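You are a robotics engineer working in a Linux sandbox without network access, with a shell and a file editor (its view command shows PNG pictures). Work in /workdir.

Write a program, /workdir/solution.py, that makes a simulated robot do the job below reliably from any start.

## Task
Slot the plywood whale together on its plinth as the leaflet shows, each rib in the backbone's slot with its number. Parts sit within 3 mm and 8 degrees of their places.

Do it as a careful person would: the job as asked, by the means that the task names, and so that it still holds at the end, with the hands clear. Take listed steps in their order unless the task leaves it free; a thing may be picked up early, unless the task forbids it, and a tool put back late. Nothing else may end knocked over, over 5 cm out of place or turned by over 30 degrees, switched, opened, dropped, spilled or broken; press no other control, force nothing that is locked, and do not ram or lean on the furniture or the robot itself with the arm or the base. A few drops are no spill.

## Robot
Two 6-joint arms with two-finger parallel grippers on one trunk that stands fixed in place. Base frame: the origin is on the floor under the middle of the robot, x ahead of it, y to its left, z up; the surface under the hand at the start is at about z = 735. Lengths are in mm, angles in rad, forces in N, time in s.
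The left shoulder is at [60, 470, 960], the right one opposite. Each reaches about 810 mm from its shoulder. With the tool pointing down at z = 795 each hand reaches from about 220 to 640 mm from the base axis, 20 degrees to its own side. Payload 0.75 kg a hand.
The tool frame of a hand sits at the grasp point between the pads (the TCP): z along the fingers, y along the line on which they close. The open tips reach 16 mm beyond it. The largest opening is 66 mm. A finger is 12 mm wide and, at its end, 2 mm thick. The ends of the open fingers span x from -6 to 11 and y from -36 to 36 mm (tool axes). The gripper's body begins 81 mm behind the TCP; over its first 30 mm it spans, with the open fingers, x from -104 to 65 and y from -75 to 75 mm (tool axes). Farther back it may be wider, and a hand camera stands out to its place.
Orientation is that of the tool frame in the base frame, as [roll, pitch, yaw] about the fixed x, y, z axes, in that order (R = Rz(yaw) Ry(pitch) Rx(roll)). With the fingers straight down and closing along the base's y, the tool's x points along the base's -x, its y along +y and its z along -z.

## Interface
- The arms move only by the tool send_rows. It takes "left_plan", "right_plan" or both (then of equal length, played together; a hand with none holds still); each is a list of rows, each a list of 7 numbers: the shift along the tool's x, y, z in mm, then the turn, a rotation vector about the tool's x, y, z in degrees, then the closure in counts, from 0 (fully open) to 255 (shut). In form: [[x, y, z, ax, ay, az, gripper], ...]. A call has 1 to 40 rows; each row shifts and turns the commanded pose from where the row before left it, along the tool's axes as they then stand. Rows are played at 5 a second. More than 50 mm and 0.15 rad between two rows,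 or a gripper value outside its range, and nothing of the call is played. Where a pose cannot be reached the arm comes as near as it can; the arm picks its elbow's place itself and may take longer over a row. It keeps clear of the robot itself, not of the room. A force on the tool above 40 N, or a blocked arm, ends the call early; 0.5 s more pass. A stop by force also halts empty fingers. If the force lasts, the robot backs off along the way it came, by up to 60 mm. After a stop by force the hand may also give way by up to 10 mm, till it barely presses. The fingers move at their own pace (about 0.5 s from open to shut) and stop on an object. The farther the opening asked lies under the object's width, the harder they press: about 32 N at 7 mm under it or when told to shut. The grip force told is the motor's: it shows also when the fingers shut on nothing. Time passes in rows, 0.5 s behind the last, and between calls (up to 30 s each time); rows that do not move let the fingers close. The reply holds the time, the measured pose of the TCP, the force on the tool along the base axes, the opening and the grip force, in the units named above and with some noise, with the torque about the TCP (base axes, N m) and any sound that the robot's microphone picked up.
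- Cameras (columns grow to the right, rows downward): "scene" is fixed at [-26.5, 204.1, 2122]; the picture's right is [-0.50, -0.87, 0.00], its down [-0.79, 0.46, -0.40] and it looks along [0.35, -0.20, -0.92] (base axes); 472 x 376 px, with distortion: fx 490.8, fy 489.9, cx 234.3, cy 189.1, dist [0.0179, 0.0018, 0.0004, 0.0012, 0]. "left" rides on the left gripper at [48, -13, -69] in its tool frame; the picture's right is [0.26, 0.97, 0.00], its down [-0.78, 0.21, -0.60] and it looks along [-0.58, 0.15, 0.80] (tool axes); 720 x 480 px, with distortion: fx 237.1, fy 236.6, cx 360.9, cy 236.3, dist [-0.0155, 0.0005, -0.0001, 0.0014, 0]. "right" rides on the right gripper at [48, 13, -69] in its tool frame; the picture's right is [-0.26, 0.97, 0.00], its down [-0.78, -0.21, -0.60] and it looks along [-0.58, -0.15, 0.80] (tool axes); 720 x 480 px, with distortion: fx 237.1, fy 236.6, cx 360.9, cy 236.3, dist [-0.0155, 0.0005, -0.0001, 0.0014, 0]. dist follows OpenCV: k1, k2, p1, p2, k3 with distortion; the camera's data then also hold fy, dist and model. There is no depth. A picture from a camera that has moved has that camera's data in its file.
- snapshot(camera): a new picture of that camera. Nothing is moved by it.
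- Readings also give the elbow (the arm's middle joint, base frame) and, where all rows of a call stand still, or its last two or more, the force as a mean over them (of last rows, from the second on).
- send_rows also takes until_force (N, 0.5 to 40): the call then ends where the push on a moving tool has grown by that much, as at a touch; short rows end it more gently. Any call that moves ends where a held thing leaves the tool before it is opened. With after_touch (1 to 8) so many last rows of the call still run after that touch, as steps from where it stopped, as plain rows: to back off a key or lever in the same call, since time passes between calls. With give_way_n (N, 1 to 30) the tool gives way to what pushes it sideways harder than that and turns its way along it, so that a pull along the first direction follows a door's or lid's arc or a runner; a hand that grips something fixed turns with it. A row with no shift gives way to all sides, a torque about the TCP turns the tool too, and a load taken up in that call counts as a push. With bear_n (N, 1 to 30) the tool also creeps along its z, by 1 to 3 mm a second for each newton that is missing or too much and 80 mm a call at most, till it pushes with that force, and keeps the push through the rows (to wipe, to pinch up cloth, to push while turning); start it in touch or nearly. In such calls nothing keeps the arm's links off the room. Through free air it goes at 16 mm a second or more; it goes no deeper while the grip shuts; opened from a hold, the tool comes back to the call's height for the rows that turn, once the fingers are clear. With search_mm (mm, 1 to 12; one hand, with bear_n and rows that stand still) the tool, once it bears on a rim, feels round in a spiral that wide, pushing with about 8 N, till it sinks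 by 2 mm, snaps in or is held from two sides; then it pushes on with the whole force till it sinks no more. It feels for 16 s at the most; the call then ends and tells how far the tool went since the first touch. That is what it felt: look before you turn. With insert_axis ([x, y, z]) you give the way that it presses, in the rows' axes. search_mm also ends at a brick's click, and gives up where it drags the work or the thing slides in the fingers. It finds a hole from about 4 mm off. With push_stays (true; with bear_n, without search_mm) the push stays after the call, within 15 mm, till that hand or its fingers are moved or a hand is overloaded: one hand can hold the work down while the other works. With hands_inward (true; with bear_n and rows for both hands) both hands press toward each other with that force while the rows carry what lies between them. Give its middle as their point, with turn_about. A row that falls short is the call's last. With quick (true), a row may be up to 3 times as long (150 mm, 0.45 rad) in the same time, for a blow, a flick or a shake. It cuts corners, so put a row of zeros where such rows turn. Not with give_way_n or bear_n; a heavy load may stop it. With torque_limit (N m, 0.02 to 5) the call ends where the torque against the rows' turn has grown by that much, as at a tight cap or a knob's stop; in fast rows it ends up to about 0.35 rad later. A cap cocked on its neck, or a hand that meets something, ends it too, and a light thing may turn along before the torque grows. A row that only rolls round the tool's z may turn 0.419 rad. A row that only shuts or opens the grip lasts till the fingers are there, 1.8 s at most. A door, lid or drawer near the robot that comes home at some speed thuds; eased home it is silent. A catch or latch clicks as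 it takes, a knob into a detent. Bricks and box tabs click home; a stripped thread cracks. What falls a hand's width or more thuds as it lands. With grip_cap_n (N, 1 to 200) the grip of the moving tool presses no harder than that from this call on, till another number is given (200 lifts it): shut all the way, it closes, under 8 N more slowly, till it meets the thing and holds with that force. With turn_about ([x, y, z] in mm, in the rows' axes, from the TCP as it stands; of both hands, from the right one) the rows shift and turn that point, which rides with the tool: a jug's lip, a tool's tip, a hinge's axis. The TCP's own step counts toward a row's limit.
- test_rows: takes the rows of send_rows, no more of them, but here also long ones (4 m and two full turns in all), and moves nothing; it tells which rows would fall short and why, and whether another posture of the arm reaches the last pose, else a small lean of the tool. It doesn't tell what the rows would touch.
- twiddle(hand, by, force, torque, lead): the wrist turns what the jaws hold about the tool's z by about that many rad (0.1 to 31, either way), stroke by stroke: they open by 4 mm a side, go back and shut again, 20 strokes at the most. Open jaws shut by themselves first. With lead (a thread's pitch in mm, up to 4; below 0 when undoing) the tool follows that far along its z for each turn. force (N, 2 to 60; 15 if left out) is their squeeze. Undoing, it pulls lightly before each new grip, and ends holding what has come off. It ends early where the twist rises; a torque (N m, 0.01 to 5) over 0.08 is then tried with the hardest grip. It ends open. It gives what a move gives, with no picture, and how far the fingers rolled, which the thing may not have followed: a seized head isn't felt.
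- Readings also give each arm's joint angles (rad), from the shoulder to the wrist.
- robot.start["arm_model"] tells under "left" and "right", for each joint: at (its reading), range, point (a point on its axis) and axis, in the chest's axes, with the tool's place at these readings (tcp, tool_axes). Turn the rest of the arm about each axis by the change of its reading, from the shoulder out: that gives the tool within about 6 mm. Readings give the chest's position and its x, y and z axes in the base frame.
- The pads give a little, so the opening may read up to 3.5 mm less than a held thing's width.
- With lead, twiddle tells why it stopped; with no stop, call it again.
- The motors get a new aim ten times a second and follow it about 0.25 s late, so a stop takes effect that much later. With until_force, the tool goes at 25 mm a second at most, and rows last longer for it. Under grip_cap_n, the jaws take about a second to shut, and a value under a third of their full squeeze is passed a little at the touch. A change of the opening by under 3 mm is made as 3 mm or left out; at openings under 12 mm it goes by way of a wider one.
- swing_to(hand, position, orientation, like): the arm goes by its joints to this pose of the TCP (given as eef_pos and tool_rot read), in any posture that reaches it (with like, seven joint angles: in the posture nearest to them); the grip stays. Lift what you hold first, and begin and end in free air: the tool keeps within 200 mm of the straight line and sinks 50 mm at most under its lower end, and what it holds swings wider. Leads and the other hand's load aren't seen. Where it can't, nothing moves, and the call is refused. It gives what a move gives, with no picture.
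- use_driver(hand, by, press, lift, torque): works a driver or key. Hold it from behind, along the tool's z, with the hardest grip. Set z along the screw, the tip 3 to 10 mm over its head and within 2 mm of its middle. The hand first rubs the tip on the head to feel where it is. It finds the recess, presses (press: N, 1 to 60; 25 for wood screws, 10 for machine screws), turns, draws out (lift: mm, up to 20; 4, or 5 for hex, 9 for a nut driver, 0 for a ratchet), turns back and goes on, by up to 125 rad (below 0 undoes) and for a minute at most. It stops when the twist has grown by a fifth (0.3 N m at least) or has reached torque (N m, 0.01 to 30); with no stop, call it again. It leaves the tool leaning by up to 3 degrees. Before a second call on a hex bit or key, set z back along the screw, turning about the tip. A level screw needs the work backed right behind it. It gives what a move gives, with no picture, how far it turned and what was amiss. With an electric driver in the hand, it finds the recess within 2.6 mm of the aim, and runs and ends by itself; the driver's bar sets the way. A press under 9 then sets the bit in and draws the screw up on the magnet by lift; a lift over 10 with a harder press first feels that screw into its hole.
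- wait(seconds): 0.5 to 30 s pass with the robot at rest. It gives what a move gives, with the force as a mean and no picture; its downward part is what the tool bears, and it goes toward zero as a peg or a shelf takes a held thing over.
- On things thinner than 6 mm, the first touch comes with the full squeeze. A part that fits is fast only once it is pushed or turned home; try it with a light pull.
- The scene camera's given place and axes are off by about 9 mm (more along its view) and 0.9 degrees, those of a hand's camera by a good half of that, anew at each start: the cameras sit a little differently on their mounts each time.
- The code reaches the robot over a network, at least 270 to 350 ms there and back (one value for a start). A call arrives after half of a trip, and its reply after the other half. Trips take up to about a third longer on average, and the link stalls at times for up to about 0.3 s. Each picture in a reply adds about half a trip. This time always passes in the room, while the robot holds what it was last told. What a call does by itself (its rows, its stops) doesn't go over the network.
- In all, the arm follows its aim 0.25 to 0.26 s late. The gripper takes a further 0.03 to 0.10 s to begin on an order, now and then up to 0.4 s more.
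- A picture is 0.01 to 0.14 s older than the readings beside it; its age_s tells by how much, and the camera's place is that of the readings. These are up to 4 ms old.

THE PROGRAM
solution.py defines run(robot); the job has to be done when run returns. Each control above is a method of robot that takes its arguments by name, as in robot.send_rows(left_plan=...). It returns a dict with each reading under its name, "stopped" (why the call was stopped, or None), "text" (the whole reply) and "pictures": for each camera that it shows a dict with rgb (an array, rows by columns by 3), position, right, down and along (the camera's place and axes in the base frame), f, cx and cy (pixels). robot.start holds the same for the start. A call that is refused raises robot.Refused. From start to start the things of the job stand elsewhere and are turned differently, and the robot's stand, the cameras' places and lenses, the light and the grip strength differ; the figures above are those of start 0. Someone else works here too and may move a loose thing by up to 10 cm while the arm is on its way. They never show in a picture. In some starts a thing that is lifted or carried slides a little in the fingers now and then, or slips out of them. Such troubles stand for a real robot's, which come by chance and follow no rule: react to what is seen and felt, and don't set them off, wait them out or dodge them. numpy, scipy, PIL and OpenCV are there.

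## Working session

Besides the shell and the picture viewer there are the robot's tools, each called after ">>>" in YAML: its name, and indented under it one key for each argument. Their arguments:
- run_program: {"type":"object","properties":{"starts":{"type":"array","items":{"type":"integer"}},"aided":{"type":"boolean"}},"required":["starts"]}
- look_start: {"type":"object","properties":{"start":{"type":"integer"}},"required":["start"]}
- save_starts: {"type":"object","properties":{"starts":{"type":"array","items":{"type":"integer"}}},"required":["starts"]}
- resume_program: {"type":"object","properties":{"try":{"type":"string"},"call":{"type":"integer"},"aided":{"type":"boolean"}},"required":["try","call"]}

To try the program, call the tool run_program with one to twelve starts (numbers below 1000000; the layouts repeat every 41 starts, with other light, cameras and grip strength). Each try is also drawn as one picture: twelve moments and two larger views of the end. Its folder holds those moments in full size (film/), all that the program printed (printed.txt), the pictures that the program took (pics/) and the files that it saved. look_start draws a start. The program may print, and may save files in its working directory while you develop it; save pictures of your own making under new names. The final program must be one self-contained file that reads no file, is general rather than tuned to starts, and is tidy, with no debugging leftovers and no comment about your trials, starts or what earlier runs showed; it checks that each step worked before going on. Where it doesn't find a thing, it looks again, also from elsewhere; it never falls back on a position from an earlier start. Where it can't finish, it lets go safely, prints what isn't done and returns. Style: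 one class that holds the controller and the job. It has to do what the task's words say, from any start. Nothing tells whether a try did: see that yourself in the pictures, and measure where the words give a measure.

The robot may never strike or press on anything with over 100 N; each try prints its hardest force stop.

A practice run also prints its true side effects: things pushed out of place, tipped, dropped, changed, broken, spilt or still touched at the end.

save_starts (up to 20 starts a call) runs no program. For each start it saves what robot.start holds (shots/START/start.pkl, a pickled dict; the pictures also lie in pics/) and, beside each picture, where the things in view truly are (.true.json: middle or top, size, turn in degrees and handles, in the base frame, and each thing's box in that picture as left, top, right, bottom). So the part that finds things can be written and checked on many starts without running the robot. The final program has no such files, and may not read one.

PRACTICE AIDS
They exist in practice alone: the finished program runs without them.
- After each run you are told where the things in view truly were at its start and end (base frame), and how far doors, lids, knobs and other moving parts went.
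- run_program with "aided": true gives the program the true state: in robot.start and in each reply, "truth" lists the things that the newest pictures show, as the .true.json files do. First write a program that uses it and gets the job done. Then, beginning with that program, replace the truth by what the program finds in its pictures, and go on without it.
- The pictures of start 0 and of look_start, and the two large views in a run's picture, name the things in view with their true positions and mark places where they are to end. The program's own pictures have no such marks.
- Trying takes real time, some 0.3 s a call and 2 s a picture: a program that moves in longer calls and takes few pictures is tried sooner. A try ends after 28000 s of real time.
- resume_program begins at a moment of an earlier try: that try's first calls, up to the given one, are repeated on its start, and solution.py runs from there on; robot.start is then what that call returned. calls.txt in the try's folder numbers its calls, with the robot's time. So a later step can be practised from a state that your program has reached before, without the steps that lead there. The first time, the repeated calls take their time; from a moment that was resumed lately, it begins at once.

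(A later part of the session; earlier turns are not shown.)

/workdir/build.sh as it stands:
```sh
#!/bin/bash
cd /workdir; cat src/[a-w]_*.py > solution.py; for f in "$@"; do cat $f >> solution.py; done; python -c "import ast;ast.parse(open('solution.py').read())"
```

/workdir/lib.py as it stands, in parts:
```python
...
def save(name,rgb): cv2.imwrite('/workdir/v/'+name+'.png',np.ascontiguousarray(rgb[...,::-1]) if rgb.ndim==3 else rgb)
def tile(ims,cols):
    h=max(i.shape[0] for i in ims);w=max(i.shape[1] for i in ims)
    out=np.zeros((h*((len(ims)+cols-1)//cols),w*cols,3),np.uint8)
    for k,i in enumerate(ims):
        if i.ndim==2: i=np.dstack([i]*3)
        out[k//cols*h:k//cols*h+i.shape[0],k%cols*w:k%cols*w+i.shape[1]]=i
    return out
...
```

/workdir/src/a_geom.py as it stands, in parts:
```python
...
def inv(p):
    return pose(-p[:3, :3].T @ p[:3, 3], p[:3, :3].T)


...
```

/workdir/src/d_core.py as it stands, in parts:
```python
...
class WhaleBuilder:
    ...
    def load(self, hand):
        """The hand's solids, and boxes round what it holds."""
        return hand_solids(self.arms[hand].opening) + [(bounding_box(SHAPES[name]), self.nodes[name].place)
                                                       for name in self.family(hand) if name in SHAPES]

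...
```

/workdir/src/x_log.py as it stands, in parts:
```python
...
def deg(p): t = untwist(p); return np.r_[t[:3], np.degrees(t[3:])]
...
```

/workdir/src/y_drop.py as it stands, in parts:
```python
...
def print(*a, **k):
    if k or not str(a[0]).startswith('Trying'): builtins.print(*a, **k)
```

>>> run_program:
  starts: [31,32,33,34,35,36,37,38,39,40]

```text
start 31: the program ran to its end; ended at 4088 s after 2197 calls; force stops 0; side effects: none; picture: runs/048_start31/film.png
truly, at the start (base frame, mm): slotted plinth middle [491.0, -26.0, 745.0], turned 89.0 degrees; plywood leg middle [654.0, 358.0, 782.0], turned -101.0 degrees; plywood leg middle [649.0, -391.0, 782.0], turned -98.0 degrees; blue wave middle [389.0, 408.0, 757.0], turned -101.0 degrees; teal wave middle [435.0, -360.0, 757.0], turned -98.0 degrees; black name plate middle [382.0, -353.0, 756.0], turned -98.0 degrees; beige rib middle [434.0, 353.0, 772.0], turned -101.0 degrees; blue rib middle [487.0, 343.0, 776.0], turned -101.0 degrees; white flipper rib middle [548.0, 378.0, 779.0], turned -101.0 degrees; beige rib middle [593.0, 322.0, 780.0], turned -101.0 degrees; blue rib middle [610.0, 413.0, 779.0], turned -101.0 degrees; white rib middle [504.0, 433.0, 778.0], turned -101.0 degrees; beige rib middle [589.0, -429.0, 775.0], turned -98.0 degrees; blue rib middle [602.0, -338.0, 772.0], turned -98.0 degrees; white rib middle [549.0, -330.0, 769.0], turned -98.0 degrees; beige rib middle [482.0, -413.0, 766.0], turned -98.0 degrees
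truly, at the end (base frame, mm): slotted plinth middle [467.0, -22.0, 745.0], turned 94.0 degrees; plywood leg middle [473.0, -110.0, 786.0], turned 4.0 degrees; plywood leg middle [466.0, 10.0, 786.0], turned -176.0 degrees; blue wave middle [425.0, -103.0, 761.0], turned -87.0 degrees; teal wave middle [415.0, 53.0, 761.0], turned 94.0 degrees; black name plate middle [513.0, 41.0, 760.0], turned 94.0 degrees; beige rib middle [477.0, -171.0, 826.0], turned 4.0 degrees; blue rib middle [476.0, -147.0, 827.0], turned 4.0 degrees; white flipper rib middle [474.0, -123.0, 827.0], turned -176.0 degrees; beige rib middle [473.0, -98.0, 827.0], turned -176.0 degrees; blue rib middle [471.0, -75.0, 827.0], turned 4.0 degrees; white rib middle [469.0, -51.0, 827.0], turned -179.0 degrees; beige rib middle [468.0, -26.0, 827.0], turned -176.0 degrees; blue rib middle [467.0, -3.0, 826.0], turned -176.0 degrees; white rib middle [465.0, 21.0, 826.0], turned 4.0 degrees; beige rib middle [464.0, 45.0, 827.0], turned 4.0 degrees
The whale is built.

start 32: the program ran to its end; ended at 2209 s after 1119 calls; force stops 0; side effects: none; picture: runs/048_start32/film.png
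truly, at the start (base frame, mm): slotted plinth middle [485.0, -49.0, 745.0], turned -84.0 degrees; plywood leg middle [698.0, 335.0, 782.0], turned -77.0 degrees; plywood leg middle [716.0, -421.0, 782.0], turned -96.0 degrees; blue wave middle [436.0, 272.0, 757.0], turned -77.0 degrees; teal wave middle [501.0, -399.0, 757.0], turned -96.0 degrees; black name plate middle [448.0, -393.0, 756.0], turned -96.0 degrees; beige rib middle [499.0, 240.0, 772.0], turned -77.0 degrees; blue rib middle [552.0, 252.0, 776.0], turned -77.0 degrees; white flipper rib middle [593.0, 309.0, 779.0], turned -77.0 degrees; beige rib middle [657.0, 277.0, 780.0], turned -77.0 degrees; blue rib middle [635.0, 367.0, 779.0], turned -77.0 degrees; white rib middle [530.0, 342.0, 778.0], turned -77.0 degrees; beige rib middle [658.0, -461.0, 775.0], turned -96.0 degrees; blue rib middle [667.0, -369.0, 772.0], turned -96.0 degrees; white rib middle [614.0, -364.0, 769.0], turned -96.0 degrees; beige rib middle [550.0, -450.0, 766.0], turned -96.0 degrees
truly, at the end (base frame, mm): slotted plinth middle [459.0, -58.0, 745.0], turned -86.0 degrees; plywood leg middle [453.0, 30.0, 786.0], turned -176.0 degrees; plywood leg middle [461.0, -90.0, 786.0], turned 4.0 degrees; blue wave middle [501.0, 23.0, 761.0], turned 94.0 degrees; teal wave middle [511.0, -133.0, 761.0], turned -86.0 degrees; black name plate middle [413.0, -121.0, 760.0], turned -86.0 degrees; beige rib middle [449.0, 90.0, 826.0], turned 5.0 degrees; blue rib middle [451.0, 66.0, 827.0], turned 4.0 degrees; white flipper rib middle [452.0, 42.0, 827.0], turned 4.0 degrees; beige rib middle [454.0, 18.0, 827.0], turned 3.0 degrees; blue rib middle [455.0, -6.0, 827.0], turned 3.0 degrees; white rib middle [457.0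, -30.0, 827.0], turned 4.0 degrees; beige rib middle [459.0, -54.0, 827.0], turned 3.0 degrees; blue rib middle [668.0, -369.0, 772.0], turned -96.0 degrees; white rib middle [614.0, -364.0, 769.0], turned -96.0 degrees; beige rib middle [551.0, -450.0, 766.0], turned -96.0 degrees
Trying again: no hand could bring the rib 8 to its seat from where it lay
Trying again: no hand could bring the rib 8 to its seat from where it lay
Trying again: no hand could bring the rib 8 to its seat from where it lay
Trying again: no hand could bring the rib 8 to its seat from where it lay
Trying again: no hand could bring the rib 8 to its seat from where it lay
Trying again: no hand could bring the rib 8 to its seat from where it lay
Not in place: rib 8, rib 9, rib 10, rib 11, rib 12, fluke, spout.

start 33: the program ran to its end; ended at 2938 s after 1620 calls; force stops 0; side effects: none; picture: runs/048_start33/film.png
truly, at the start (base frame, mm): slotted plinth middle [366.0, 31.0, 745.0], turned -90.0 degrees; plywood leg middle [643.0, 424.0, 782.0], turned -84.0 degrees; plywood leg middle [530.0, -301.0, 782.0], turned -88.0 degrees; blue wave middle [375.0, 397.0, 757.0], turned -84.0 degrees; teal wave middle [314.0, -309.0, 757.0], turned -88.0 degrees; black name plate middle [260.0, -311.0, 756.0], turned -88.0 degrees; beige rib middle [433.0, 357.0, 772.0], turned -84.0 degrees; blue rib middle [487.0, 362.0, 776.0], turned -84.0 degrees; white flipper rib middle [536.0, 414.0, 779.0], turned -84.0 degrees; beige rib middle [594.0, 373.0, 780.0], turned -84.0 degrees; blue rib middle [585.0, 465.0, 779.0], turned -84.0 degrees; white rib middle [477.0, 454.0, 778.0], turned -84.0 degrees; beige rib middle [478.0, -349.0, 775.0], turned -88.0 degrees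; blue rib middle [475.0, -257.0, 772.0], turned -88.0 degrees; white rib middle [421.0, -259.0, 769.0], turned -88.0 degrees; beige rib middle [370.0, -353.0, 766.0], turned -88.0 degrees
truly, at the end (base frame, mm): slotted plinth middle [366.0, 31.0, 745.0], turned -90.0 degrees; blue wave middle [413.0, 109.0, 761.0], turned 90.0 degrees; teal wave middle [412.0, -47.0, 761.0], turned 90.0 degrees; beige rib middle [367.0, 180.0, 826.0], turned 180.0 degrees; blue rib middle [367.0, 156.0, 827.0], turned 0.0 degrees; white flipper rib middle [366.0, 131.0, 827.0], turned -1.0 degrees; beige rib middle [366.0, 107.0, 827.0], turned 0.0 degrees; blue rib middle [366.0, 83.0, 827.0], turned 179.0 degrees; white rib middle [366.0, 60.0, 827.0], turned -180.0 degrees; beige rib middle [366.0, 36.0, 827.0], turned 180.0 degrees; blue rib middle [366.0, 12.0, 826.0], turned 180.0 degrees; white rib middle [365.0, -13.0, 826.0], turned 180.0 degrees; beige rib middle [365.0, -37.0, 827.0], turned 180.0 degrees; blue rib middle [365.0, -60.0, 828.0], turned -180.0 degrees; white rib middle [365.0, -84.0, 830.0], turned 180.0 degrees; white spout middle [367.0, 219.0, 873.0], turned 179.0 degrees
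The whale is built.

start 34: the program ran to its end; ended at 3027 s after 1696 calls; force stops 0; side effects: none; picture: runs/048_start34/film.png
truly, at the start (base frame, mm): slotted plinth middle [504.0, -47.0, 745.0], turned -90.0 degrees; plywood leg middle [687.0, 326.0, 782.0], turned -104.0 degrees; plywood leg middle [714.0, -398.0, 782.0], turned -89.0 degrees; blue wave middle [425.0, 392.0, 757.0], turned -104.0 degrees; teal wave middle [498.0, -402.0, 757.0], turned -89.0 degrees; black name plate middle [444.0, -403.0, 756.0], turned -89.0 degrees; beige rib middle [466.0, 334.0, 772.0], turned -104.0 degrees; blue rib middle [518.0, 321.0, 776.0], turned -104.0 degrees; white flipper rib middle [582.0, 352.0, 779.0], turned -104.0 degrees; beige rib middle [623.0, 295.0, 780.0], turned -104.0 degrees; blue rib middle [646.0, 384.0, 779.0], turned -104.0 degrees; white rib middle [541.0, 410.0, 778.0], turned -104.0 degrees; beige rib middle [661.0, -445.0, 775.0], turned -89.0 degrees; blue rib middle [659.0, -353.0, 772.0], turned -89.0 degrees; white rib middle [605.0, -354.0, 769.0], turned -89.0 degrees; beige rib middle [553.0, -447.0, 766.0], turned -89.0 degrees
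truly, at the end (base frame, mm): slotted plinth middle [476.0, -56.0, 745.0], turned -92.0 degrees; plywood leg middle [480.0, 32.0, 786.0], turned 178.0 degrees; plywood leg middle [475.0, -88.0, 786.0], turned -2.0 degrees; blue wave middle [526.0, 20.0, 761.0], turned -92.0 degrees; teal wave middle [520.0, -135.0, 761.0], turned -92.0 degrees; black name plate middle [424.0, -114.0, 760.0], turned -92.0 degrees; beige rib middle [482.0, 92.0, 826.0], turned 178.0 degrees; blue rib middle [481.0, 68.0, 827.0], turned 177.0 degrees; white flipper rib middle [480.0, 44.0, 827.0], turned 178.0 degrees; beige rib middle [479.0, 20.0, 827.0], turned -2.0 degrees; blue rib middle [478.0, -4.0, 827.0], turned 178.0 degrees; white rib middle [478.0, -28.0, 827.0], turned 178.0 degrees; beige rib middle [477.0, -52.0, 827.0], turned -2.0 degrees; blue rib middle [476.0, -76.0, 826.0], turned -2.0 degrees; white rib middle [475.0, -100.0, 826.0], turned -2.0 degrees; beige rib middle [474.0, -124.0, 827.0], turned -2.0 degrees
The whale is built.

start 35: the program ran to its end; ended at 2884 s after 1633 calls; force stops 0; side effects: none; picture: runs/048_start35/film.png
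truly, at the start (base frame, mm): slotted plinth middle [459.0, 10.0, 745.0], turned -88.0 degrees; plywood leg middle [629.0, 435.0, 782.0], turned -84.0 degrees; plywood leg middle [620.0, -374.0, 782.0], turned -96.0 degrees; blue wave middle [360.0, 408.0, 757.0], turned -84.0 degrees; teal wave middle [405.0, -353.0, 757.0], turned -96.0 degrees; black name plate middle [351.0, -348.0, 756.0], turned -96.0 degrees; beige rib middle [418.0, 368.0, 772.0], turned -84.0 degrees; blue rib middle [472.0, 373.0, 776.0], turned -84.0 degrees; white flipper rib middle [521.0, 424.0, 779.0], turned -84.0 degrees; beige rib middle [580.0, 384.0, 780.0], turned -84.0 degrees; blue rib middle [570.0, 475.0, 779.0], turned -84.0 degrees; white rib middle [463.0, 465.0, 778.0], turned -84.0 degrees; beige rib middle [561.0, -415.0, 775.0], turned -96.0 degrees; blue rib middle [570.0, -323.0, 772.0], turned -96.0 degrees; white rib middle [517.0, -318.0, 769.0], turned -96.0 degrees; beige rib middle [454.0, -404.0, 766.0], turned -96.0 degrees
truly, at the end (base frame, mm): slotted plinth middle [460.0, 10.0, 745.0], turned -88.0 degrees; plywood leg middle [456.0, 98.0, 786.0], turned 2.0 degrees; plywood leg middle [461.0, -22.0, 786.0], turned -178.0 degrees; blue wave middle [504.0, 90.0, 761.0], turned 92.0 degrees; teal wave middle [509.0, -66.0, 761.0], turned 92.0 degrees; black name plate middle [412.0, -52.0, 760.0], turned -88.0 degrees; beige rib middle [454.0, 157.0, 826.0], turned 2.0 degrees; blue rib middle [455.0, 133.0, 827.0], turned -178.0 degrees; white flipper rib middle [456.0, 109.0, 827.0], turned 2.0 degrees; beige rib middle [457.0, 85.0, 827.0], turned 2.0 degrees; blue rib middle [458.0, 62.0, 827.0], turned 1.0 degrees; white rib middle [459.0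, 37.0, 827.0], turned -178.0 degrees; beige rib middle [460.0, 13.0, 827.0], turned -178.0 degrees; blue rib middle [461.0, -11.0, 826.0], turned -178.0 degrees; white rib middle [462.0, -34.0, 826.0], turned -178.0 degrees; beige rib middle [463.0, -58.0, 827.0], turned -177.0 degrees
The whale is built.

start 36: the program ran to its end; ended at 3068 s after 1705 calls; force stops 0; side effects: none; picture: runs/048_start36/film.png
truly, at the start (base frame, mm): slotted plinth middle [427.0, 163.0, 745.0], turned -98.0 degrees; plywood leg middle [610.0, 476.0, 782.0], turned -96.0 degrees; plywood leg middle [636.0, -205.0, 782.0], turned -83.0 degrees; blue wave middle [341.0, 503.0, 757.0], turned -96.0 degrees; teal wave middle [421.0, -230.0, 757.0], turned -83.0 degrees; black name plate middle [367.0, -236.0, 756.0], turned -83.0 degrees; beige rib middle [391.0, 452.0, 772.0], turned -96.0 degrees; blue rib middle [444.0, 446.0, 776.0], turned -96.0 degrees; white flipper rib middle [502.0, 487.0, 779.0], turned -96.0 degrees; beige rib middle [552.0, 436.0, 780.0], turned -96.0 degrees; blue rib middle [561.0, 527.0, 779.0], turned -96.0 degrees; white rib middle [453.0, 538.0, 778.0], turned -96.0 degrees; beige rib middle [587.0, -257.0, 775.0], turned -83.0 degrees; blue rib middle [577.0, -165.0, 772.0], turned -83.0 degrees; white rib middle [523.0, -172.0, 769.0], turned -83.0 degrees; beige rib middle [480.0, -269.0, 766.0], turned -83.0 degrees
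truly, at the end (base frame, mm): slotted plinth middle [427.0, 163.0, 745.0], turned -98.0 degrees; plywood leg middle [439.0, 250.0, 786.0], turned -8.0 degrees; plywood leg middle [422.0, 131.0, 786.0], turned -8.0 degrees; blue wave middle [484.0, 234.0, 761.0], turned -98.0 degrees; teal wave middle [463.0, 79.0, 761.0], turned -98.0 degrees; black name plate middle [369.0, 110.0, 760.0], turned -97.0 degrees; beige rib middle [447.0, 309.0, 826.0], turned 172.0 degrees; blue rib middle [444.0, 285.0, 827.0], turned -7.0 degrees; white flipper rib middle [441.0, 262.0, 827.0], turned 172.0 degrees; beige rib middle [437.0, 238.0, 827.0], turned 172.0 degrees; blue rib middle [434.0, 214.0, 827.0], turned -8.0 degrees; white rib middle [431.0, 190.0, 827.0], turned 172.0 degrees; beige rib middle [427.0, 167.0, 827.0], turned -8.0 degrees; blue rib middle [424.0, 143.0, 826.0], turned -8.0 degrees; white rib middle [421.0, 119.0, 826.0], turned -8.0 degrees; beige rib middle [417.0, 95.0, 827.0], turned 172.0 degrees
Trying again: no hand could bring the hind leg to its seat from where it lay
The whale is built.

start 37: the program ran to its end; ended at 2984 s after 1628 calls; force stops 0; side effects: none; picture: runs/048_start37/film.png
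truly, at the start (base frame, mm): slotted plinth middle [432.0, 14.0, 745.0], turned -92.0 degrees; plywood leg middle [594.0, 434.0, 782.0], turned -71.0 degrees; plywood leg middle [583.0, -360.0, 782.0], turned -71.0 degrees; blue wave middle [339.0, 344.0, 757.0], turned -71.0 degrees; teal wave middle [379.0, -429.0, 757.0], turned -71.0 degrees; black name plate middle [327.0, -447.0, 756.0], turned -71.0 degrees; beige rib middle [406.0, 319.0, 772.0], turned -71.0 degrees; blue rib middle [457.0, 337.0, 776.0], turned -71.0 degrees; white flipper rib middle [492.0, 398.0, 779.0], turned -71.0 degrees; beige rib middle [558.0, 372.0, 780.0], turned -71.0 degrees; blue rib middle [528.0, 459.0, 779.0], turned -71.0 degrees; white rib middle [426.0, 423.0, 778.0], turned -71.0 degrees; beige rib middle [547.0, -421.0, 775.0], turned -71.0 degrees; blue rib middle [517.0, -334.0, 772.0], turned -71.0 degrees; white rib middle [466.0, -351.0, 769.0], turned -71.0 degrees; beige rib middle [444.0, -456.0, 766.0], turned -71.0 degrees
truly, at the end (base frame, mm): slotted plinth middle [432.0, 14.0, 745.0], turned -92.0 degrees; plywood leg middle [436.0, 102.0, 786.0], turned -2.0 degrees; plywood leg middle [431.0, -18.0, 786.0], turned -2.0 degrees; blue wave middle [482.0, 90.0, 761.0], turned 88.0 degrees; teal wave middle [476.0, -66.0, 761.0], turned -92.0 degrees; black name plate middle [380.0, -45.0, 760.0], turned -92.0 degrees; beige rib middle [438.0, 162.0, 826.0], turned -2.0 degrees; blue rib middle [437.0, 138.0, 827.0], turned -2.0 degrees; white flipper rib middle [436.0, 114.0, 827.0], turned -3.0 degrees; beige rib middle [436.0, 90.0, 827.0], turned -2.0 degrees; blue rib middle [434.0, 66.0, 827.0], turned -2.0 degrees; white rib middle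 [434.0, 42.0, 827.0], turned 178.0 degrees; beige rib middle [433.0, 18.0, 827.0], turned -2.0 degrees; blue rib middle [432.0, -6.0, 826.0], turned 178.0 degrees; white rib middle [431.0, -30.0, 826.0], turned 178.0 degrees; beige rib middle [430.0, -54.0, 827.0], turned 177.0 degrees
The whale is built.

start 38: the program ran to its end; ended at 3132 s after 1641 calls; force stops 0; side effects: none; picture: runs/048_start38/film.png
truly, at the start (base frame, mm): slotted plinth middle [367.0, -31.0, 745.0], turned -93.0 degrees; plywood leg middle [594.0, 410.0, 782.0], turned -79.0 degrees; plywood leg middle [571.0, -420.0, 782.0], turned -106.0 degrees; blue wave middle [329.0, 357.0, 757.0], turned -79.0 degrees; teal wave middle [363.0, -362.0, 757.0], turned -106.0 degrees; black name plate middle [311.0, -347.0, 756.0], turned -106.0 degrees; beige rib middle [391.0, 323.0, 772.0], turned -79.0 degrees; blue rib middle [444.0, 333.0, 776.0], turned -79.0 degrees; white flipper rib middle [488.0, 389.0, 779.0], turned -79.0 degrees; beige rib middle [550.0, 354.0, 780.0], turned -79.0 degrees; blue rib middle [532.0, 445.0, 779.0], turned -79.0 degrees; white rib middle [426.0, 423.0, 778.0], turned -79.0 degrees; beige rib middle [507.0, -450.0, 775.0], turned -106.0 degrees; blue rib middle [532.0, -361.0, 772.0], turned -106.0 degrees; white rib middle [480.0, -347.0, 769.0], turned -106.0 degrees; beige rib middle [403.0, -421.0, 766.0], turned -106.0 degrees
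truly, at the end (base frame, mm): slotted plinth middle [368.0, -31.0, 745.0], turned -93.0 degrees; plywood leg middle [366.0, -63.0, 786.0], turned 177.0 degrees; blue wave middle [418.0, 45.0, 761.0], turned 87.0 degrees; teal wave middle [411.0, -111.0, 761.0], turned 87.0 degrees; black name plate middle [315.0, -88.0, 760.0], turned -92.0 degrees; beige rib middle [375.0, 117.0, 826.0], turned -3.0 degrees; blue rib middle [374.0, 93.0, 827.0], turned 177.0 degrees; white flipper rib middle [373.0, 69.0, 827.0], turned -2.0 degrees; beige rib middle [372.0, 45.0, 827.0], turned -3.0 degrees; blue rib middle [370.0, 21.0, 827.0], turned -2.0 degrees; white rib middle [370.0, -2.0, 827.0], turned 177.0 degrees; beige rib middle [369.0, -27.0, 827.0], turned 177.0 degrees; blue rib middle [367.0, -50.0, 826.0], turned 177.0 degrees; white rib middle [366.0, -75.0, 826.0], turned 178.0 degrees; beige rib middle [365.0, -99.0, 827.0], turned 177.0 degrees; blue rib middle [364.0, -122.0, 828.0], turned 177.0 degrees
Trying again: the fingers do not get to the fluke
The whale is built.

start 39: the program ran to its end; ended at 3301 s after 1768 calls; force stops 0; side effects: none; picture: runs/048_start39/film.png
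truly, at the start (base frame, mm): slotted plinth middle [432.0, 132.0, 745.0], turned -80.0 degrees; plywood leg middle [576.0, 506.0, 782.0], turned -87.0 degrees; plywood leg middle [564.0, -269.0, 782.0], turned -100.0 degrees; blue wave middle [307.0, 494.0, 757.0], turned -87.0 degrees; teal wave middle [351.0, -233.0, 757.0], turned -100.0 degrees; black name plate middle [298.0, -223.0, 756.0], turned -100.0 degrees; beige rib middle [363.0, 451.0, 772.0], turned -87.0 degrees; blue rib middle [417.0, 453.0, 776.0], turned -87.0 degrees; white flipper rib middle [468.0, 501.0, 779.0], turned -87.0 degrees; beige rib middle [524.0, 458.0, 780.0], turned -87.0 degrees; blue rib middle [520.0, 550.0, 779.0], turned -87.0 degrees; white rib middle [413.0, 545.0, 778.0], turned -87.0 degrees; beige rib middle [503.0, -306.0, 775.0], turned -100.0 degrees; blue rib middle [519.0, -215.0, 772.0], turned -100.0 degrees; white rib middle [465.0, -206.0, 769.0], turned -100.0 degrees; beige rib middle [397.0, -287.0, 766.0], turned -100.0 degrees
truly, at the end (base frame, mm): slotted plinth middle [432.0, 132.0, 745.0], turned -80.0 degrees; plywood leg middle [418.0, 219.0, 786.0], turned 10.0 degrees; plywood leg middle [438.0, 101.0, 786.0], turned 10.0 degrees; blue wave middle [466.0, 217.0, 761.0], turned -80.0 degrees; teal wave middle [492.0, 63.0, 761.0], turned -80.0 degrees; black name plate middle [393.0, 65.0, 760.0], turned -80.0 degrees; beige rib middle [407.0, 279.0, 826.0], turned -170.0 degrees; blue rib middle [411.0, 255.0, 827.0], turned 10.0 degrees; white flipper rib middle [415.0, 231.0, 827.0], turned -170.0 degrees; beige rib middle [420.0, 207.0, 827.0], turned -170.0 degrees; blue rib middle [424.0, 184.0, 827.0], turned -170.0 degrees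; white rib middle [428.0, 160.0, 827.0], turned 11.0 degrees; beige rib middle [432.0, 137.0, 827.0], turned 10.0 degrees; blue rib middle [436.0, 113.0, 826.0], turned -170.0 degrees; white rib middle [440.0, 89.0, 826.0], turned -170.0 degrees; beige rib middle [444.0, 66.0, 827.0], turned -170.0 degrees
The whale is built.

start 40: the program ran to its end; ended at 3186 s after 1660 calls; force stops 0; side effects: none; picture: runs/048_start40/film.png
truly, at the start (base frame, mm): slotted plinth middle [376.0, 40.0, 745.0], turned -92.0 degrees; plywood leg middle [612.0, 462.0, 782.0], turned -73.0 degrees; plywood leg middle [629.0, -324.0, 782.0], turned -86.0 degrees; blue wave middle [354.0, 383.0, 757.0], turned -73.0 degrees; teal wave middle [413.0, -338.0, 757.0], turned -86.0 degrees; black name plate middle [359.0, -341.0, 756.0], turned -86.0 degrees; beige rib middle [419.0, 355.0, 772.0], turned -73.0 degrees; blue rib middle [471.0, 370.0, 776.0], turned -73.0 degrees; white flipper rib middle [509.0, 430.0, 779.0], turned -73.0 degrees; beige rib middle [574.0, 402.0, 780.0], turned -73.0 degrees; blue rib middle [547.0, 490.0, 779.0], turned -73.0 degrees; white rib middle [444.0, 458.0, 778.0], turned -73.0 degrees; beige rib middle [578.0, -373.0, 775.0], turned -86.0 degrees; blue rib middle [572.0, -281.0, 772.0], turned -86.0 degrees; white rib middle [518.0, -285.0, 769.0], turned -86.0 degrees; beige rib middle [470.0, -380.0, 766.0], turned -86.0 degrees
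truly, at the end (base frame, mm): slotted plinth middle [376.0, 40.0, 745.0], turned -92.0 degrees; plywood leg middle [380.0, 128.0, 786.0], turned -2.0 degrees; blue wave middle [426.0, 116.0, 761.0], turned 88.0 degrees; teal wave middle [420.0, -40.0, 761.0], turned 88.0 degrees; black name plate middle [323.0, -18.0, 760.0], turned -92.0 degrees; beige rib middle [382.0, 188.0, 826.0], turned 177.0 degrees; blue rib middle [381.0, 164.0, 827.0], turned -2.0 degrees; white flipper rib middle [381.0, 140.0, 827.0], turned -2.0 degrees; beige rib middle [379.0, 116.0, 827.0], turned -2.0 degrees; blue rib middle [378.0, 92.0, 827.0], turned -2.0 degrees; white rib middle [378.0, 68.0, 827.0], turned 178.0 degrees; beige rib middle [377.0, 44.0, 827.0], turned 177.0 degrees; blue rib middle [376.0, 20.0, 826.0], turned 178.0 degrees; white rib middle [375.0, -4.0, 826.0], turned -3.0 degrees; beige rib middle [373.0, -28.0, 827.0], turned 177.0 degrees; blue rib middle [373.0, -52.0, 828.0], turned 178.0 degrees
Trying again: the fingers do not get to the fluke
The whale is built.
```

```bash
cd /workdir; export OMP_NUM_THREADS=1; ls runs/048_start33/pics | tail -4; cat > endv.py <<'EOF'
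"""python endv.py RUN START...: the program's own last inspection pictures (one from each hand)"""
import sys,glob; from dev import *
ims=[]
for s in sys.argv[2:]:
    for hand in ('left','right'):
        fs=sorted(glob.glob(f'runs/{sys.argv[1]}_start{s}/pics/*_{hand}.png'),key=lambda f:int(f.split('/')[-1].split('_')[0]))
        im=cv2.imread(fs[-2])[:,:,::-1]; im=(255*(im/255)**.7).astype('u1')[::-1,::-1]; im=np.ascontiguousarray(im[110:440,130:590]); cv2.putText(im,f'{s} {hand}',(6,22),0,.7,(0,255,0),2); ims.append(im)
save('w',tile(ims,4))
EOF
python endv.py 048 31 32 33 34 35 36 37 38 39 40; cat pl.py; ls shots | tr '\n' ' '
```

```text
989_left.json
989_left.png
997_left.json
997_left.png
from dev import *
import time
W=pickle.load(open('worlds.pkl','rb'))
class R: pass
def world(s,flip=False):
    r=R(); r.start=start(s); b=WhaleBuilder(r)
    for n,p in W[s].items():
        if n=='leaflet': p=W[s]['rest']@move(0,28)
        if n=='plinth' and flip: p=p@turn('z',180)
        b.add_node(n,None,level(p,735),np.zeros(6))
    for part,(store,spot,_) in STORES.items(): b.add_node(part,store,spot,np.zeros(6))
    return b
def gname(g):
    p=g.tool@PAD; z=p[:3,2]
    return ('F%d'%round(np.degrees(np.arctan2(-z[0],-z[2]))) if g.width==6 else 'E%d'%round(np.degrees(np.arctan2(z[1],-z[2]))))+'@%d,%d'%(p[0,3],p[2,3])
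def dep(name,g):
    if g.width>7: return 'E'
    p=g.tool@PAD; o=cv2.convexHull(np.array(OUTLINES[name],'f4'))
    return str(max(d for d in range(-5,40) if d<-4 or cv2.pointPolygonTest(o,tuple((p[:3,3]-d*p[:3,2])[[0,2]]),False)>=0))
if __name__=='__main__':
    if len(sys.argv)<2: print({n:len(g) for n,g in b.grasps.items()})
    for s in sys.argv[1:]:
        b=world(int(s.strip('f')),'f' in s); t=time.time(); out=[]; st=[]
        for name in SEATS:
            try:
                chain,turned=b.plan(name); h,g,_=chain[-1]
                r0=b.margin(chain[0][0],b.where(name)@chain[0][1].tool); r1=b.margin(h,b.seat(name)@turned@g.tool)
                out.append(f"{name.replace(' ','').replace('rib','')[:6]}"+(f'[{r0:.0f},{r1:.0f}]' if min(r0,r1)<8 else '')+':'+'>'.join(dep(name,g) for h,g,_ in chain))
                if name in STEADY:
                    if b.steadying_hand(name)==h: st.append('x')
                    else:
                        b.nodes[name].parent=h; b.nodes[name].place=inv(g.tool); b.steadying_pose(name,turned); st.append('%d'%b.steady_merit)
            except Trouble as e: out.append('!!!'+name); turned=np.eye(4)
            b.nodes[name].parent=SEATS[name][0]; b.nodes[name].place=SEATS[name][1]@turned
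            if name=='name plate' and b.where('plinth')[0,3]>480:
                inward=-b.frontal('plinth')[:3,1]; room=(b.where('block')-b.where('plinth'))[:3,3]@inward-102
                b.nodes['plinth'].place=move(*(inward*min(max(room,3),30)))@b.where('plinth')
        print(s,b.where('plinth')[:2,3].round(),round(time.time()-t),'steady',' '.join(st),'::',' '.join(out),flush=True)
0 1 10 11 12 13 14 15 16 17 18 19 2 20 23 24 27 29 3 4 41 42 43 44 45 46 47 48 49 5 50 51 52 53 54 55 56 57 58 59 6 60 7 8 9 
```

>>> save_starts:
  starts: [31,32,33,34,35,36,37,38,39,40]

```text
shots/31: start.pkl, pics/000_scene.true.json, pics/000_right.true.json, pics/000_left.true.json
shots/32: start.pkl, pics/000_scene.true.json, pics/000_right.true.json, pics/000_left.true.json
shots/33: start.pkl, pics/000_scene.true.json, pics/000_right.true.json, pics/000_left.true.json
shots/34: start.pkl, pics/000_scene.true.json, pics/000_right.true.json, pics/000_left.true.json
shots/35: start.pkl, pics/000_scene.true.json, pics/000_right.true.json, pics/000_left.true.json
shots/36: start.pkl, pics/000_scene.true.json, pics/000_right.true.json, pics/000_left.true.json
shots/37: start.pkl, pics/000_scene.true.json, pics/000_right.true.json, pics/000_left.true.json
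shots/38: start.pkl, pics/000_scene.true.json, pics/000_right.true.json, pics/000_left.true.json
shots/39: start.pkl, pics/000_scene.true.json, pics/000_right.true.json, pics/000_left.true.json
shots/40: start.pkl, pics/000_scene.true.json, pics/000_right.true.json, pics/000_left.true.json
```

View /workdir/v/w.png

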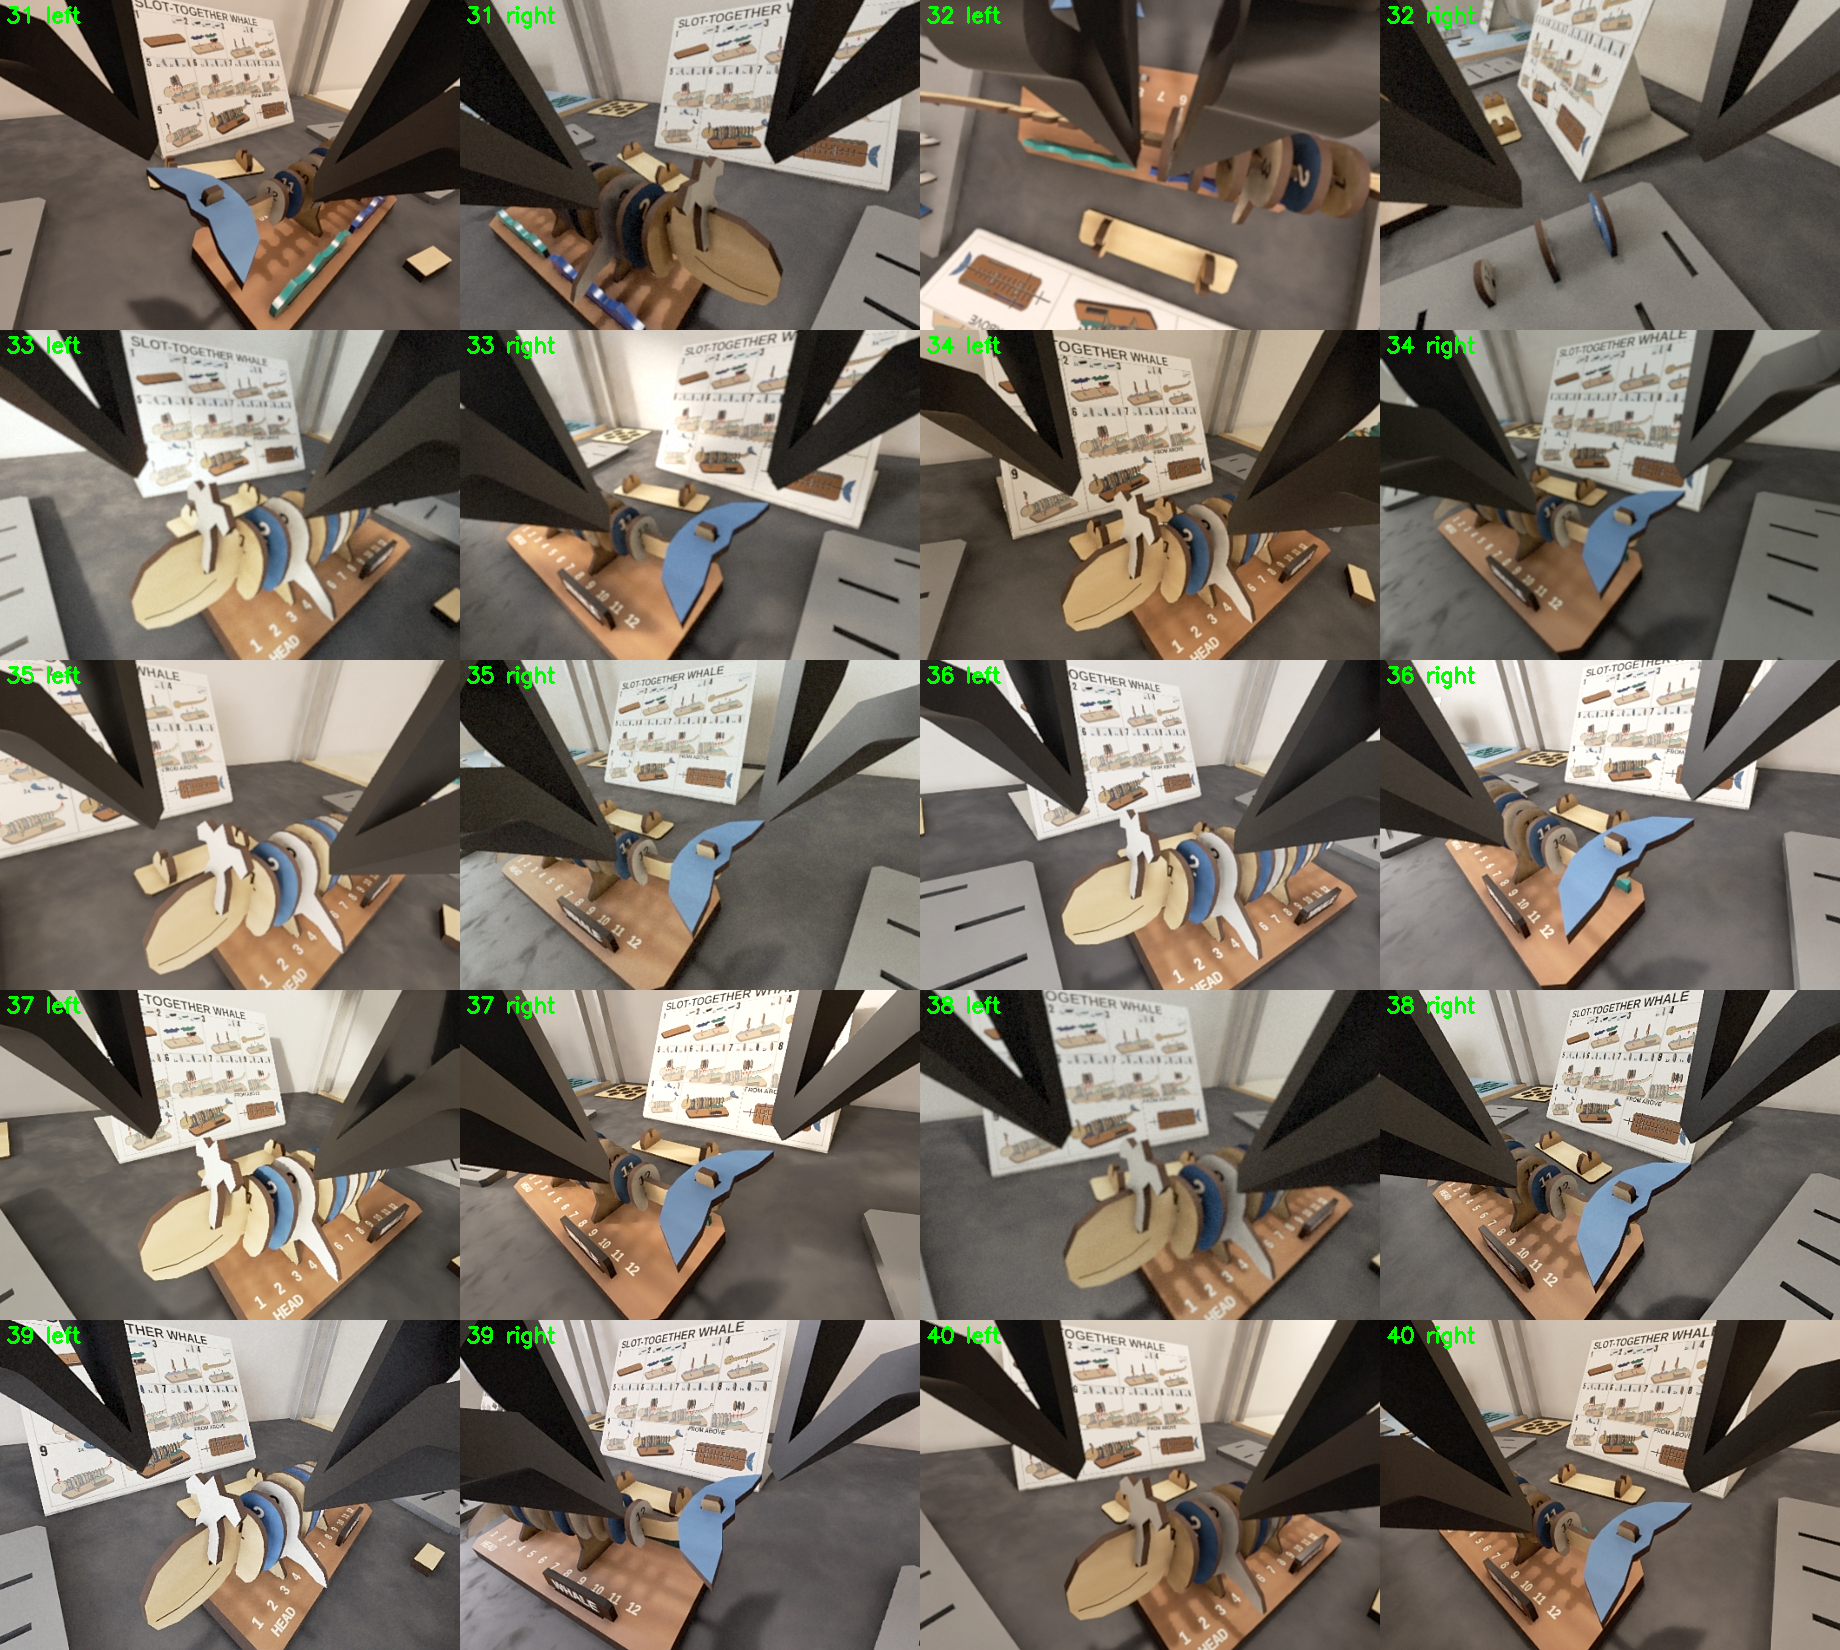

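```bash
cd /workdir; export OMP_NUM_THREADS=1; ./build.sh src/x_log.py; python - <<'EOF'
from dev import *
W=pickle.load(open('worlds.pkl','rb'))
for s,w in W.items():
    if 'leaflet' in w: print(s,'leaflet in rest',deg(inv(w['rest'])@w['leaflet'])[[0,1,5]],'in plinth',deg(inv(w['plinth'])@w['leaflet'])[[0,1,5]])
print(list(W)); t=json.load(open('shots/32/pics/000_scene.true.json')); print([x['name'] if 'name' in x else x for x in (t if isinstance(t,list) else t['things'])][:30])
EOF
sed -n '/def register/,/def steer/p' src/d_core.py; cat src/x_log.py | head -60
```

```text
0 leaflet in rest [ 31.95 158.72  16.5 ] in plinth [ 88.74 281.12  14.5 ]
1 leaflet in rest [42.9  26.16  3.  ] in plinth [ 44.33 200.75   8.  ]
2 leaflet in rest [-90.27  59.54  16.5 ] in plinth [-79.83 175.42  16.5 ]
3 leaflet in rest [  4.45 140.01  -2.  ] in plinth [-11.81 285.16   6.5 ]
4 leaflet in rest [ -2.8   37.35 -13.  ] in plinth [ -1.23 184.63 -13.  ]
5 leaflet in rest [-43.27  52.88  -4.5 ] in plinth [ 51.33 178.69 -11.5 ]
6 leaflet in rest [-18.17 184.07 -34.5 ] in plinth [-122.28  320.73  -31.  ]
7 leaflet in rest [-24.37  67.98   3.  ] in plinth [ 66.97 198.77   6.5 ]
8 leaflet in rest [159.5  146.77 -26.  ] in plinth [138.41 267.51 -31.  ]
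9 leaflet in rest [27.09 50.71 -8.5 ] in plinth [ 25.68 191.83  -8.5 ]
10 leaflet in rest [ 73.2  121.03   6.5 ] in plinth [ 45.67 297.59   1.5 ]
11 leaflet in rest [-11.74  69.32 -13.  ] in plinth [-15.69 189.68 -11.5 ]
12 leaflet in rest [10.27 36.21 -8.5 ] in plinth [-36.75 199.98  -5.  ]
13 leaflet in rest [-0.78 58.23 -3.  ] in plinth [-42.53 212.8   -1.5 ]
14 leaflet in rest [70.16 18.09 -5.5 ] in plinth [ 40.82 213.77   3.  ]
15 leaflet in rest [-72.58  42.81  -1.5 ] in plinth [-110.01  171.47    3.5 ]
16 leaflet in rest [-20.13  16.15  -1.5 ] in plinth [  5.13 157.23   1.5 ]
17 leaflet in rest [-7.64 56.94  8.5 ] in plinth [ 22.78 207.07  10.  ]
18 leaflet in rest [ 13.99  61.56 -13.  ] in plinth [ 61.14 194.81 -18.  ]
19 leaflet in rest [-16.29  47.2   13.  ] in plinth [ 37.29 176.2    5.  ]
20 leaflet in rest [0. 0. 0.] in plinth [ 38.87 109.02  -3.35]
23 leaflet in rest [0. 0. 0.] in plinth [ 66.91 153.85   8.8 ]
24 leaflet in rest [0. 0. 0.] in plinth [ -21.48 -117.83  172.31]
27 leaflet in rest [0. 0. 0.] in plinth [ 58.31 142.43  -4.25]
[0, 1, 2, 3, 4, 5, 6, 7, 8, 9, 10, 11, 12, 13, 14, 15, 16, 17, 18, 19, 20, 23, 24, 27]
['slotted plinth', 'plywood leg', 'plywood leg', 'blue wave', 'teal wave', 'black name plate', 'beige rib', 'blue rib', 'white flipper rib', 'beige rib', 'blue rib', 'white rib', 'beige rib', 'blue rib', 'white rib', 'beige rib']
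    def register(self, view, wanted):
        """Corrects the estimate by the edges of the wanted things; tells how many of each one's were met."""
        def relative(name, place):
            return adjoint(inv(place)) @ (self.slopes(name) - self.slopes(view.eye))

        scale = np.array([1, 1, 1, 60, 60, 60])[:, None]
        seen = np.vstack([scale * relative(name, self.where(name)) for name in wanted])
        variances, directions = np.linalg.eigh(seen @ self.covariance @ seen.T)
        free = variances > 0.02 ** 2
        gain = self.covariance @ seen.T @ directions[:, free] / np.sqrt(variances[free])
        state, reach = np.zeros(free.sum()), 60
        while True:
            bodies, eye = self.bodies(view, wanted), inv(self.where(view.eye))
            chosen = [k for k, body in enumerate(bodies) if body[0] in wanted]
            samples = refine(view, [(shape, eye @ place) for _, shape, place in bodies], chosen,
                             {k: relative(bodies[k][0], bodies[k][2]) @ gain for k in chosen}, state, reach)
            self.correct(gain @ (samples.state - state))
            if samples.reach <= 3:
                break
            state, reach = samples.state, 12 if samples.reach > 20 else 6 if samples.reach > 7 else 3
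        self.covariance -= gain @ (np.eye(len(state)) - np.linalg.inv(samples.info)) @ gain.T
        samples.names = np.array([body[0] for body in bodies])[samples.body]
        return samples

    def search(self, view, name, span, angles):
        """Finds a thing on the table within span of its estimate, by how it looks from above."""
        eye, start, score = self.where(view.eye), self.where(name), 0
        bodies = [(SHAPES[member], self.where(member)) for member in self.family(name)]
        points = np.vstack([apply(inv(level(start, 0)) @ place, shape.points) for shape, place in bodies])
        middle = level(start, 0) @ move(*(points[:, :2].min(0) + points[:, :2].max(0)) / 2, np.median(points[:, 2]))
        cell = max(1.5, np.linalg.norm(middle[:3, 3] - eye[:3, 3]) / view.focal[0])
        shift = np.eye(4)
        for span, angles in ((span, angles), (15, np.arange(-6, 6.1, 1.5))):
            score, step = best_match(view, eye, [(shape, shift @ place) for shape, place in bodies],
                                     shift @ middle, span, angles, cell)
            shift = step @ shift
        return score, shift @ start

    def observe(self, name, eye, place, sigma):
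        """Takes in that a thing looks to lie at this place on the table from this camera."""
        rows = [0, 1, 5]
        for _ in range(2):
            now = self.where(name)
            seen = (adjoint(inv(now)) @ (self.slopes(name) - self.slopes(eye)))[rows]
            gain = self.covariance @ seen.T @ np.linalg.inv(seen @ self.covariance @ seen.T + np.diag(sigma[rows] ** 2))
            relative = inv(self.where(eye)) @ place
            self.correct(gain @ untwist(inv(now) @ place)[rows])
            place = self.where(eye) @ relative
        self.covariance -= gain @ seen @ self.covariance

    # ------------------------------------------------------------ moving

    def play(self, hand, commands, opening=None, pace=30.0, still=2, free=False):
        """Sends the commanded pose through these poses, by at most `pace` mm a row."""
        arm, poses = self.arms[hand], []
        if opening is not None:
            arm.grip = int(round(np.interp(opening, *GRIP_COUNTS)))
        last, start = arm.command, arm.reading
        for goal in commands:
            step = untwist(inv(last) @ goal)
            count = int(np.ceil(max(np.linalg.norm(step[:3]) / pace, np.linalg.norm(step[3:]) / min(0.13, pace / 100))))
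            poses += [between(last, goal, (k + 1) / count) for k in range(count)]
            last = goal
        poses += [last] * still
        for first in range(0, len(poses), 40):
            rows, before = [], arm.command
            for goal in poses[first:first + 40]:
                step = untwist(inv(arm.command) @ goal)
                shift, degrees = step[:3].round(1), np.degrees(step[3:]).round(2)
                rows.append([*shift.tolist(), *degrees.tolist(), arm.grip])
                arm.command = arm.command @ twist(np.r_[shift, np.radians(degrees)])
            try:
                reply = self.robot.send_rows(**{hand + "_plan": rows})
            except self.robot.Refused as refusal:
                arm.command = before
                raise Trouble(f"a move of the {hand} arm was refused: {refusal}") from refusal
            self.take_readings(reply)
            if reply["stopped"] or "out of reach" in reply["text"]:
                arm.command = arm.reading
                raise Trouble(f"the {hand} arm stopped short: {reply['stopped'] or 'out of reach'}")
        if free:
            learn_habits(arm, [joints_for(arm, step) for step in (start, *poses)], joints_for(arm, arm.reading))

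    def steer(self, hand, focus, goal, way, free=True):


import pickle, os, re, traceback
np.set_printoptions(precision=2, suppress=True, linewidth=250)
def say(*a): print(*a, file=open('log.txt', 'a'))
def deg(p): t = untwist(p); return np.r_[t[:3], np.degrees(t[3:])]
class Dev(WhaleBuilder):
    n = 0
    def picture(self, camera, tag=''):
        v = super().picture(camera); v.n = self.n; self.n += 1; v.tag = tag; self.last_view = v
        self.dump(v); return v
    def dump(self, v):
        d = dict(vars(v)); d['rgb'] = cv2.imencode('.png', v.rgb.astype('u1'))[1]
        d['where'] = {n: self.where(n) for n in self.nodes}; pass
        pickle.dump(d, open(f'view_{v.n:03d}.pkl', 'wb'))
    def register(self, view, wanted):
        view.before = getattr(view, 'before', None) or (self.remember(), {h: Record(**vars(a)) for h, a in self.arms.items()}, list(wanted))
        before = {n: inv(self.where(view.eye)) @ self.where(n) for n in wanted}
        s = super().register(view, wanted)
        say('  reg', view.n, view.eye, ' '.join(f'{n.replace(" ", "")}:{s.hit[s.names == n].sum()}/{(s.names == n).sum()}' for n in wanted if (s.names == n).any()),
            'moved', deg(inv(before[wanted[0]]) @ inv(self.where(view.eye)) @ self.where(wanted[0])))
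        return s
    def look(self, *a, **k):
        try: return super().look(*a, **k)
        finally: self.dump(self.last_view)
    def steer(self, hand, focus, goal, way, free=True):
        super().steer(hand, focus, goal, way, free)
        e = self.where(hand) @ focus
        print(hand, int(free), *way.round(1), *(e - goal)[:3, 3].round(2), *np.degrees(rotvec(e @ inv(goal))).round(2), file=open('steer.txt', 'a'))
    def take_readings(self, reply):
        self.reply = reply; super().take_readings(reply)
    def play(self, hand, commands, *a, **k):
        try: super().play(hand, commands, *a, **k)
        finally:
            r = self.reply; arm = self.arms[hand]
            say(hand[0], 't', r['t'], 'at', np.round(self.where(hand)[:3, 3], 1), 'lag', np.round(1000 * (joints_for(arm, arm.reading) - joints_for(arm, arm.command))).astype(int),
                'sag', np.round(1000 * arm.habits[:6]).astype(int), 'F', r[hand + '_wrist_force'], 'op', arm.opening, r['stopped'] or '', [l[:200] for l in r['text'].split('\n') if not re.match('(t:|left_|right_|left joints allow|right joints allow|chest|stops so|hardest|stopped|truth)', l)] or '')
def _trace(name):
    def f(self, *a, **k):
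        say(' >', name, *[x for x in a if isinstance(x, (str, int, float)) and not isinstance(x, bool)])
        try: return getattr(WhaleBuilder, name)(self, *a, **k)
        except Trouble as e:
            if not getattr(e, 'said', 0): say('!! TROUBLE in', name, type(e).__name__, e); e.said = 1
            raise
    setattr(Dev, name, f)
for _n in 'advance back_off travel grip let_go pick hand_over steady set_in install draw_in_plinth clear_hands survey_again locate find_part drag_free put_down inspect'.split(): _trace(_n)
def run(robot):
    b = Dev(robot)
    try: b.build()
    except Exception as e:
        say(traceback.format_exc()); print('EXC', repr(e))
        for c in ('scene', 'left', 'right'): b.picture(c)
    b.finish()
```

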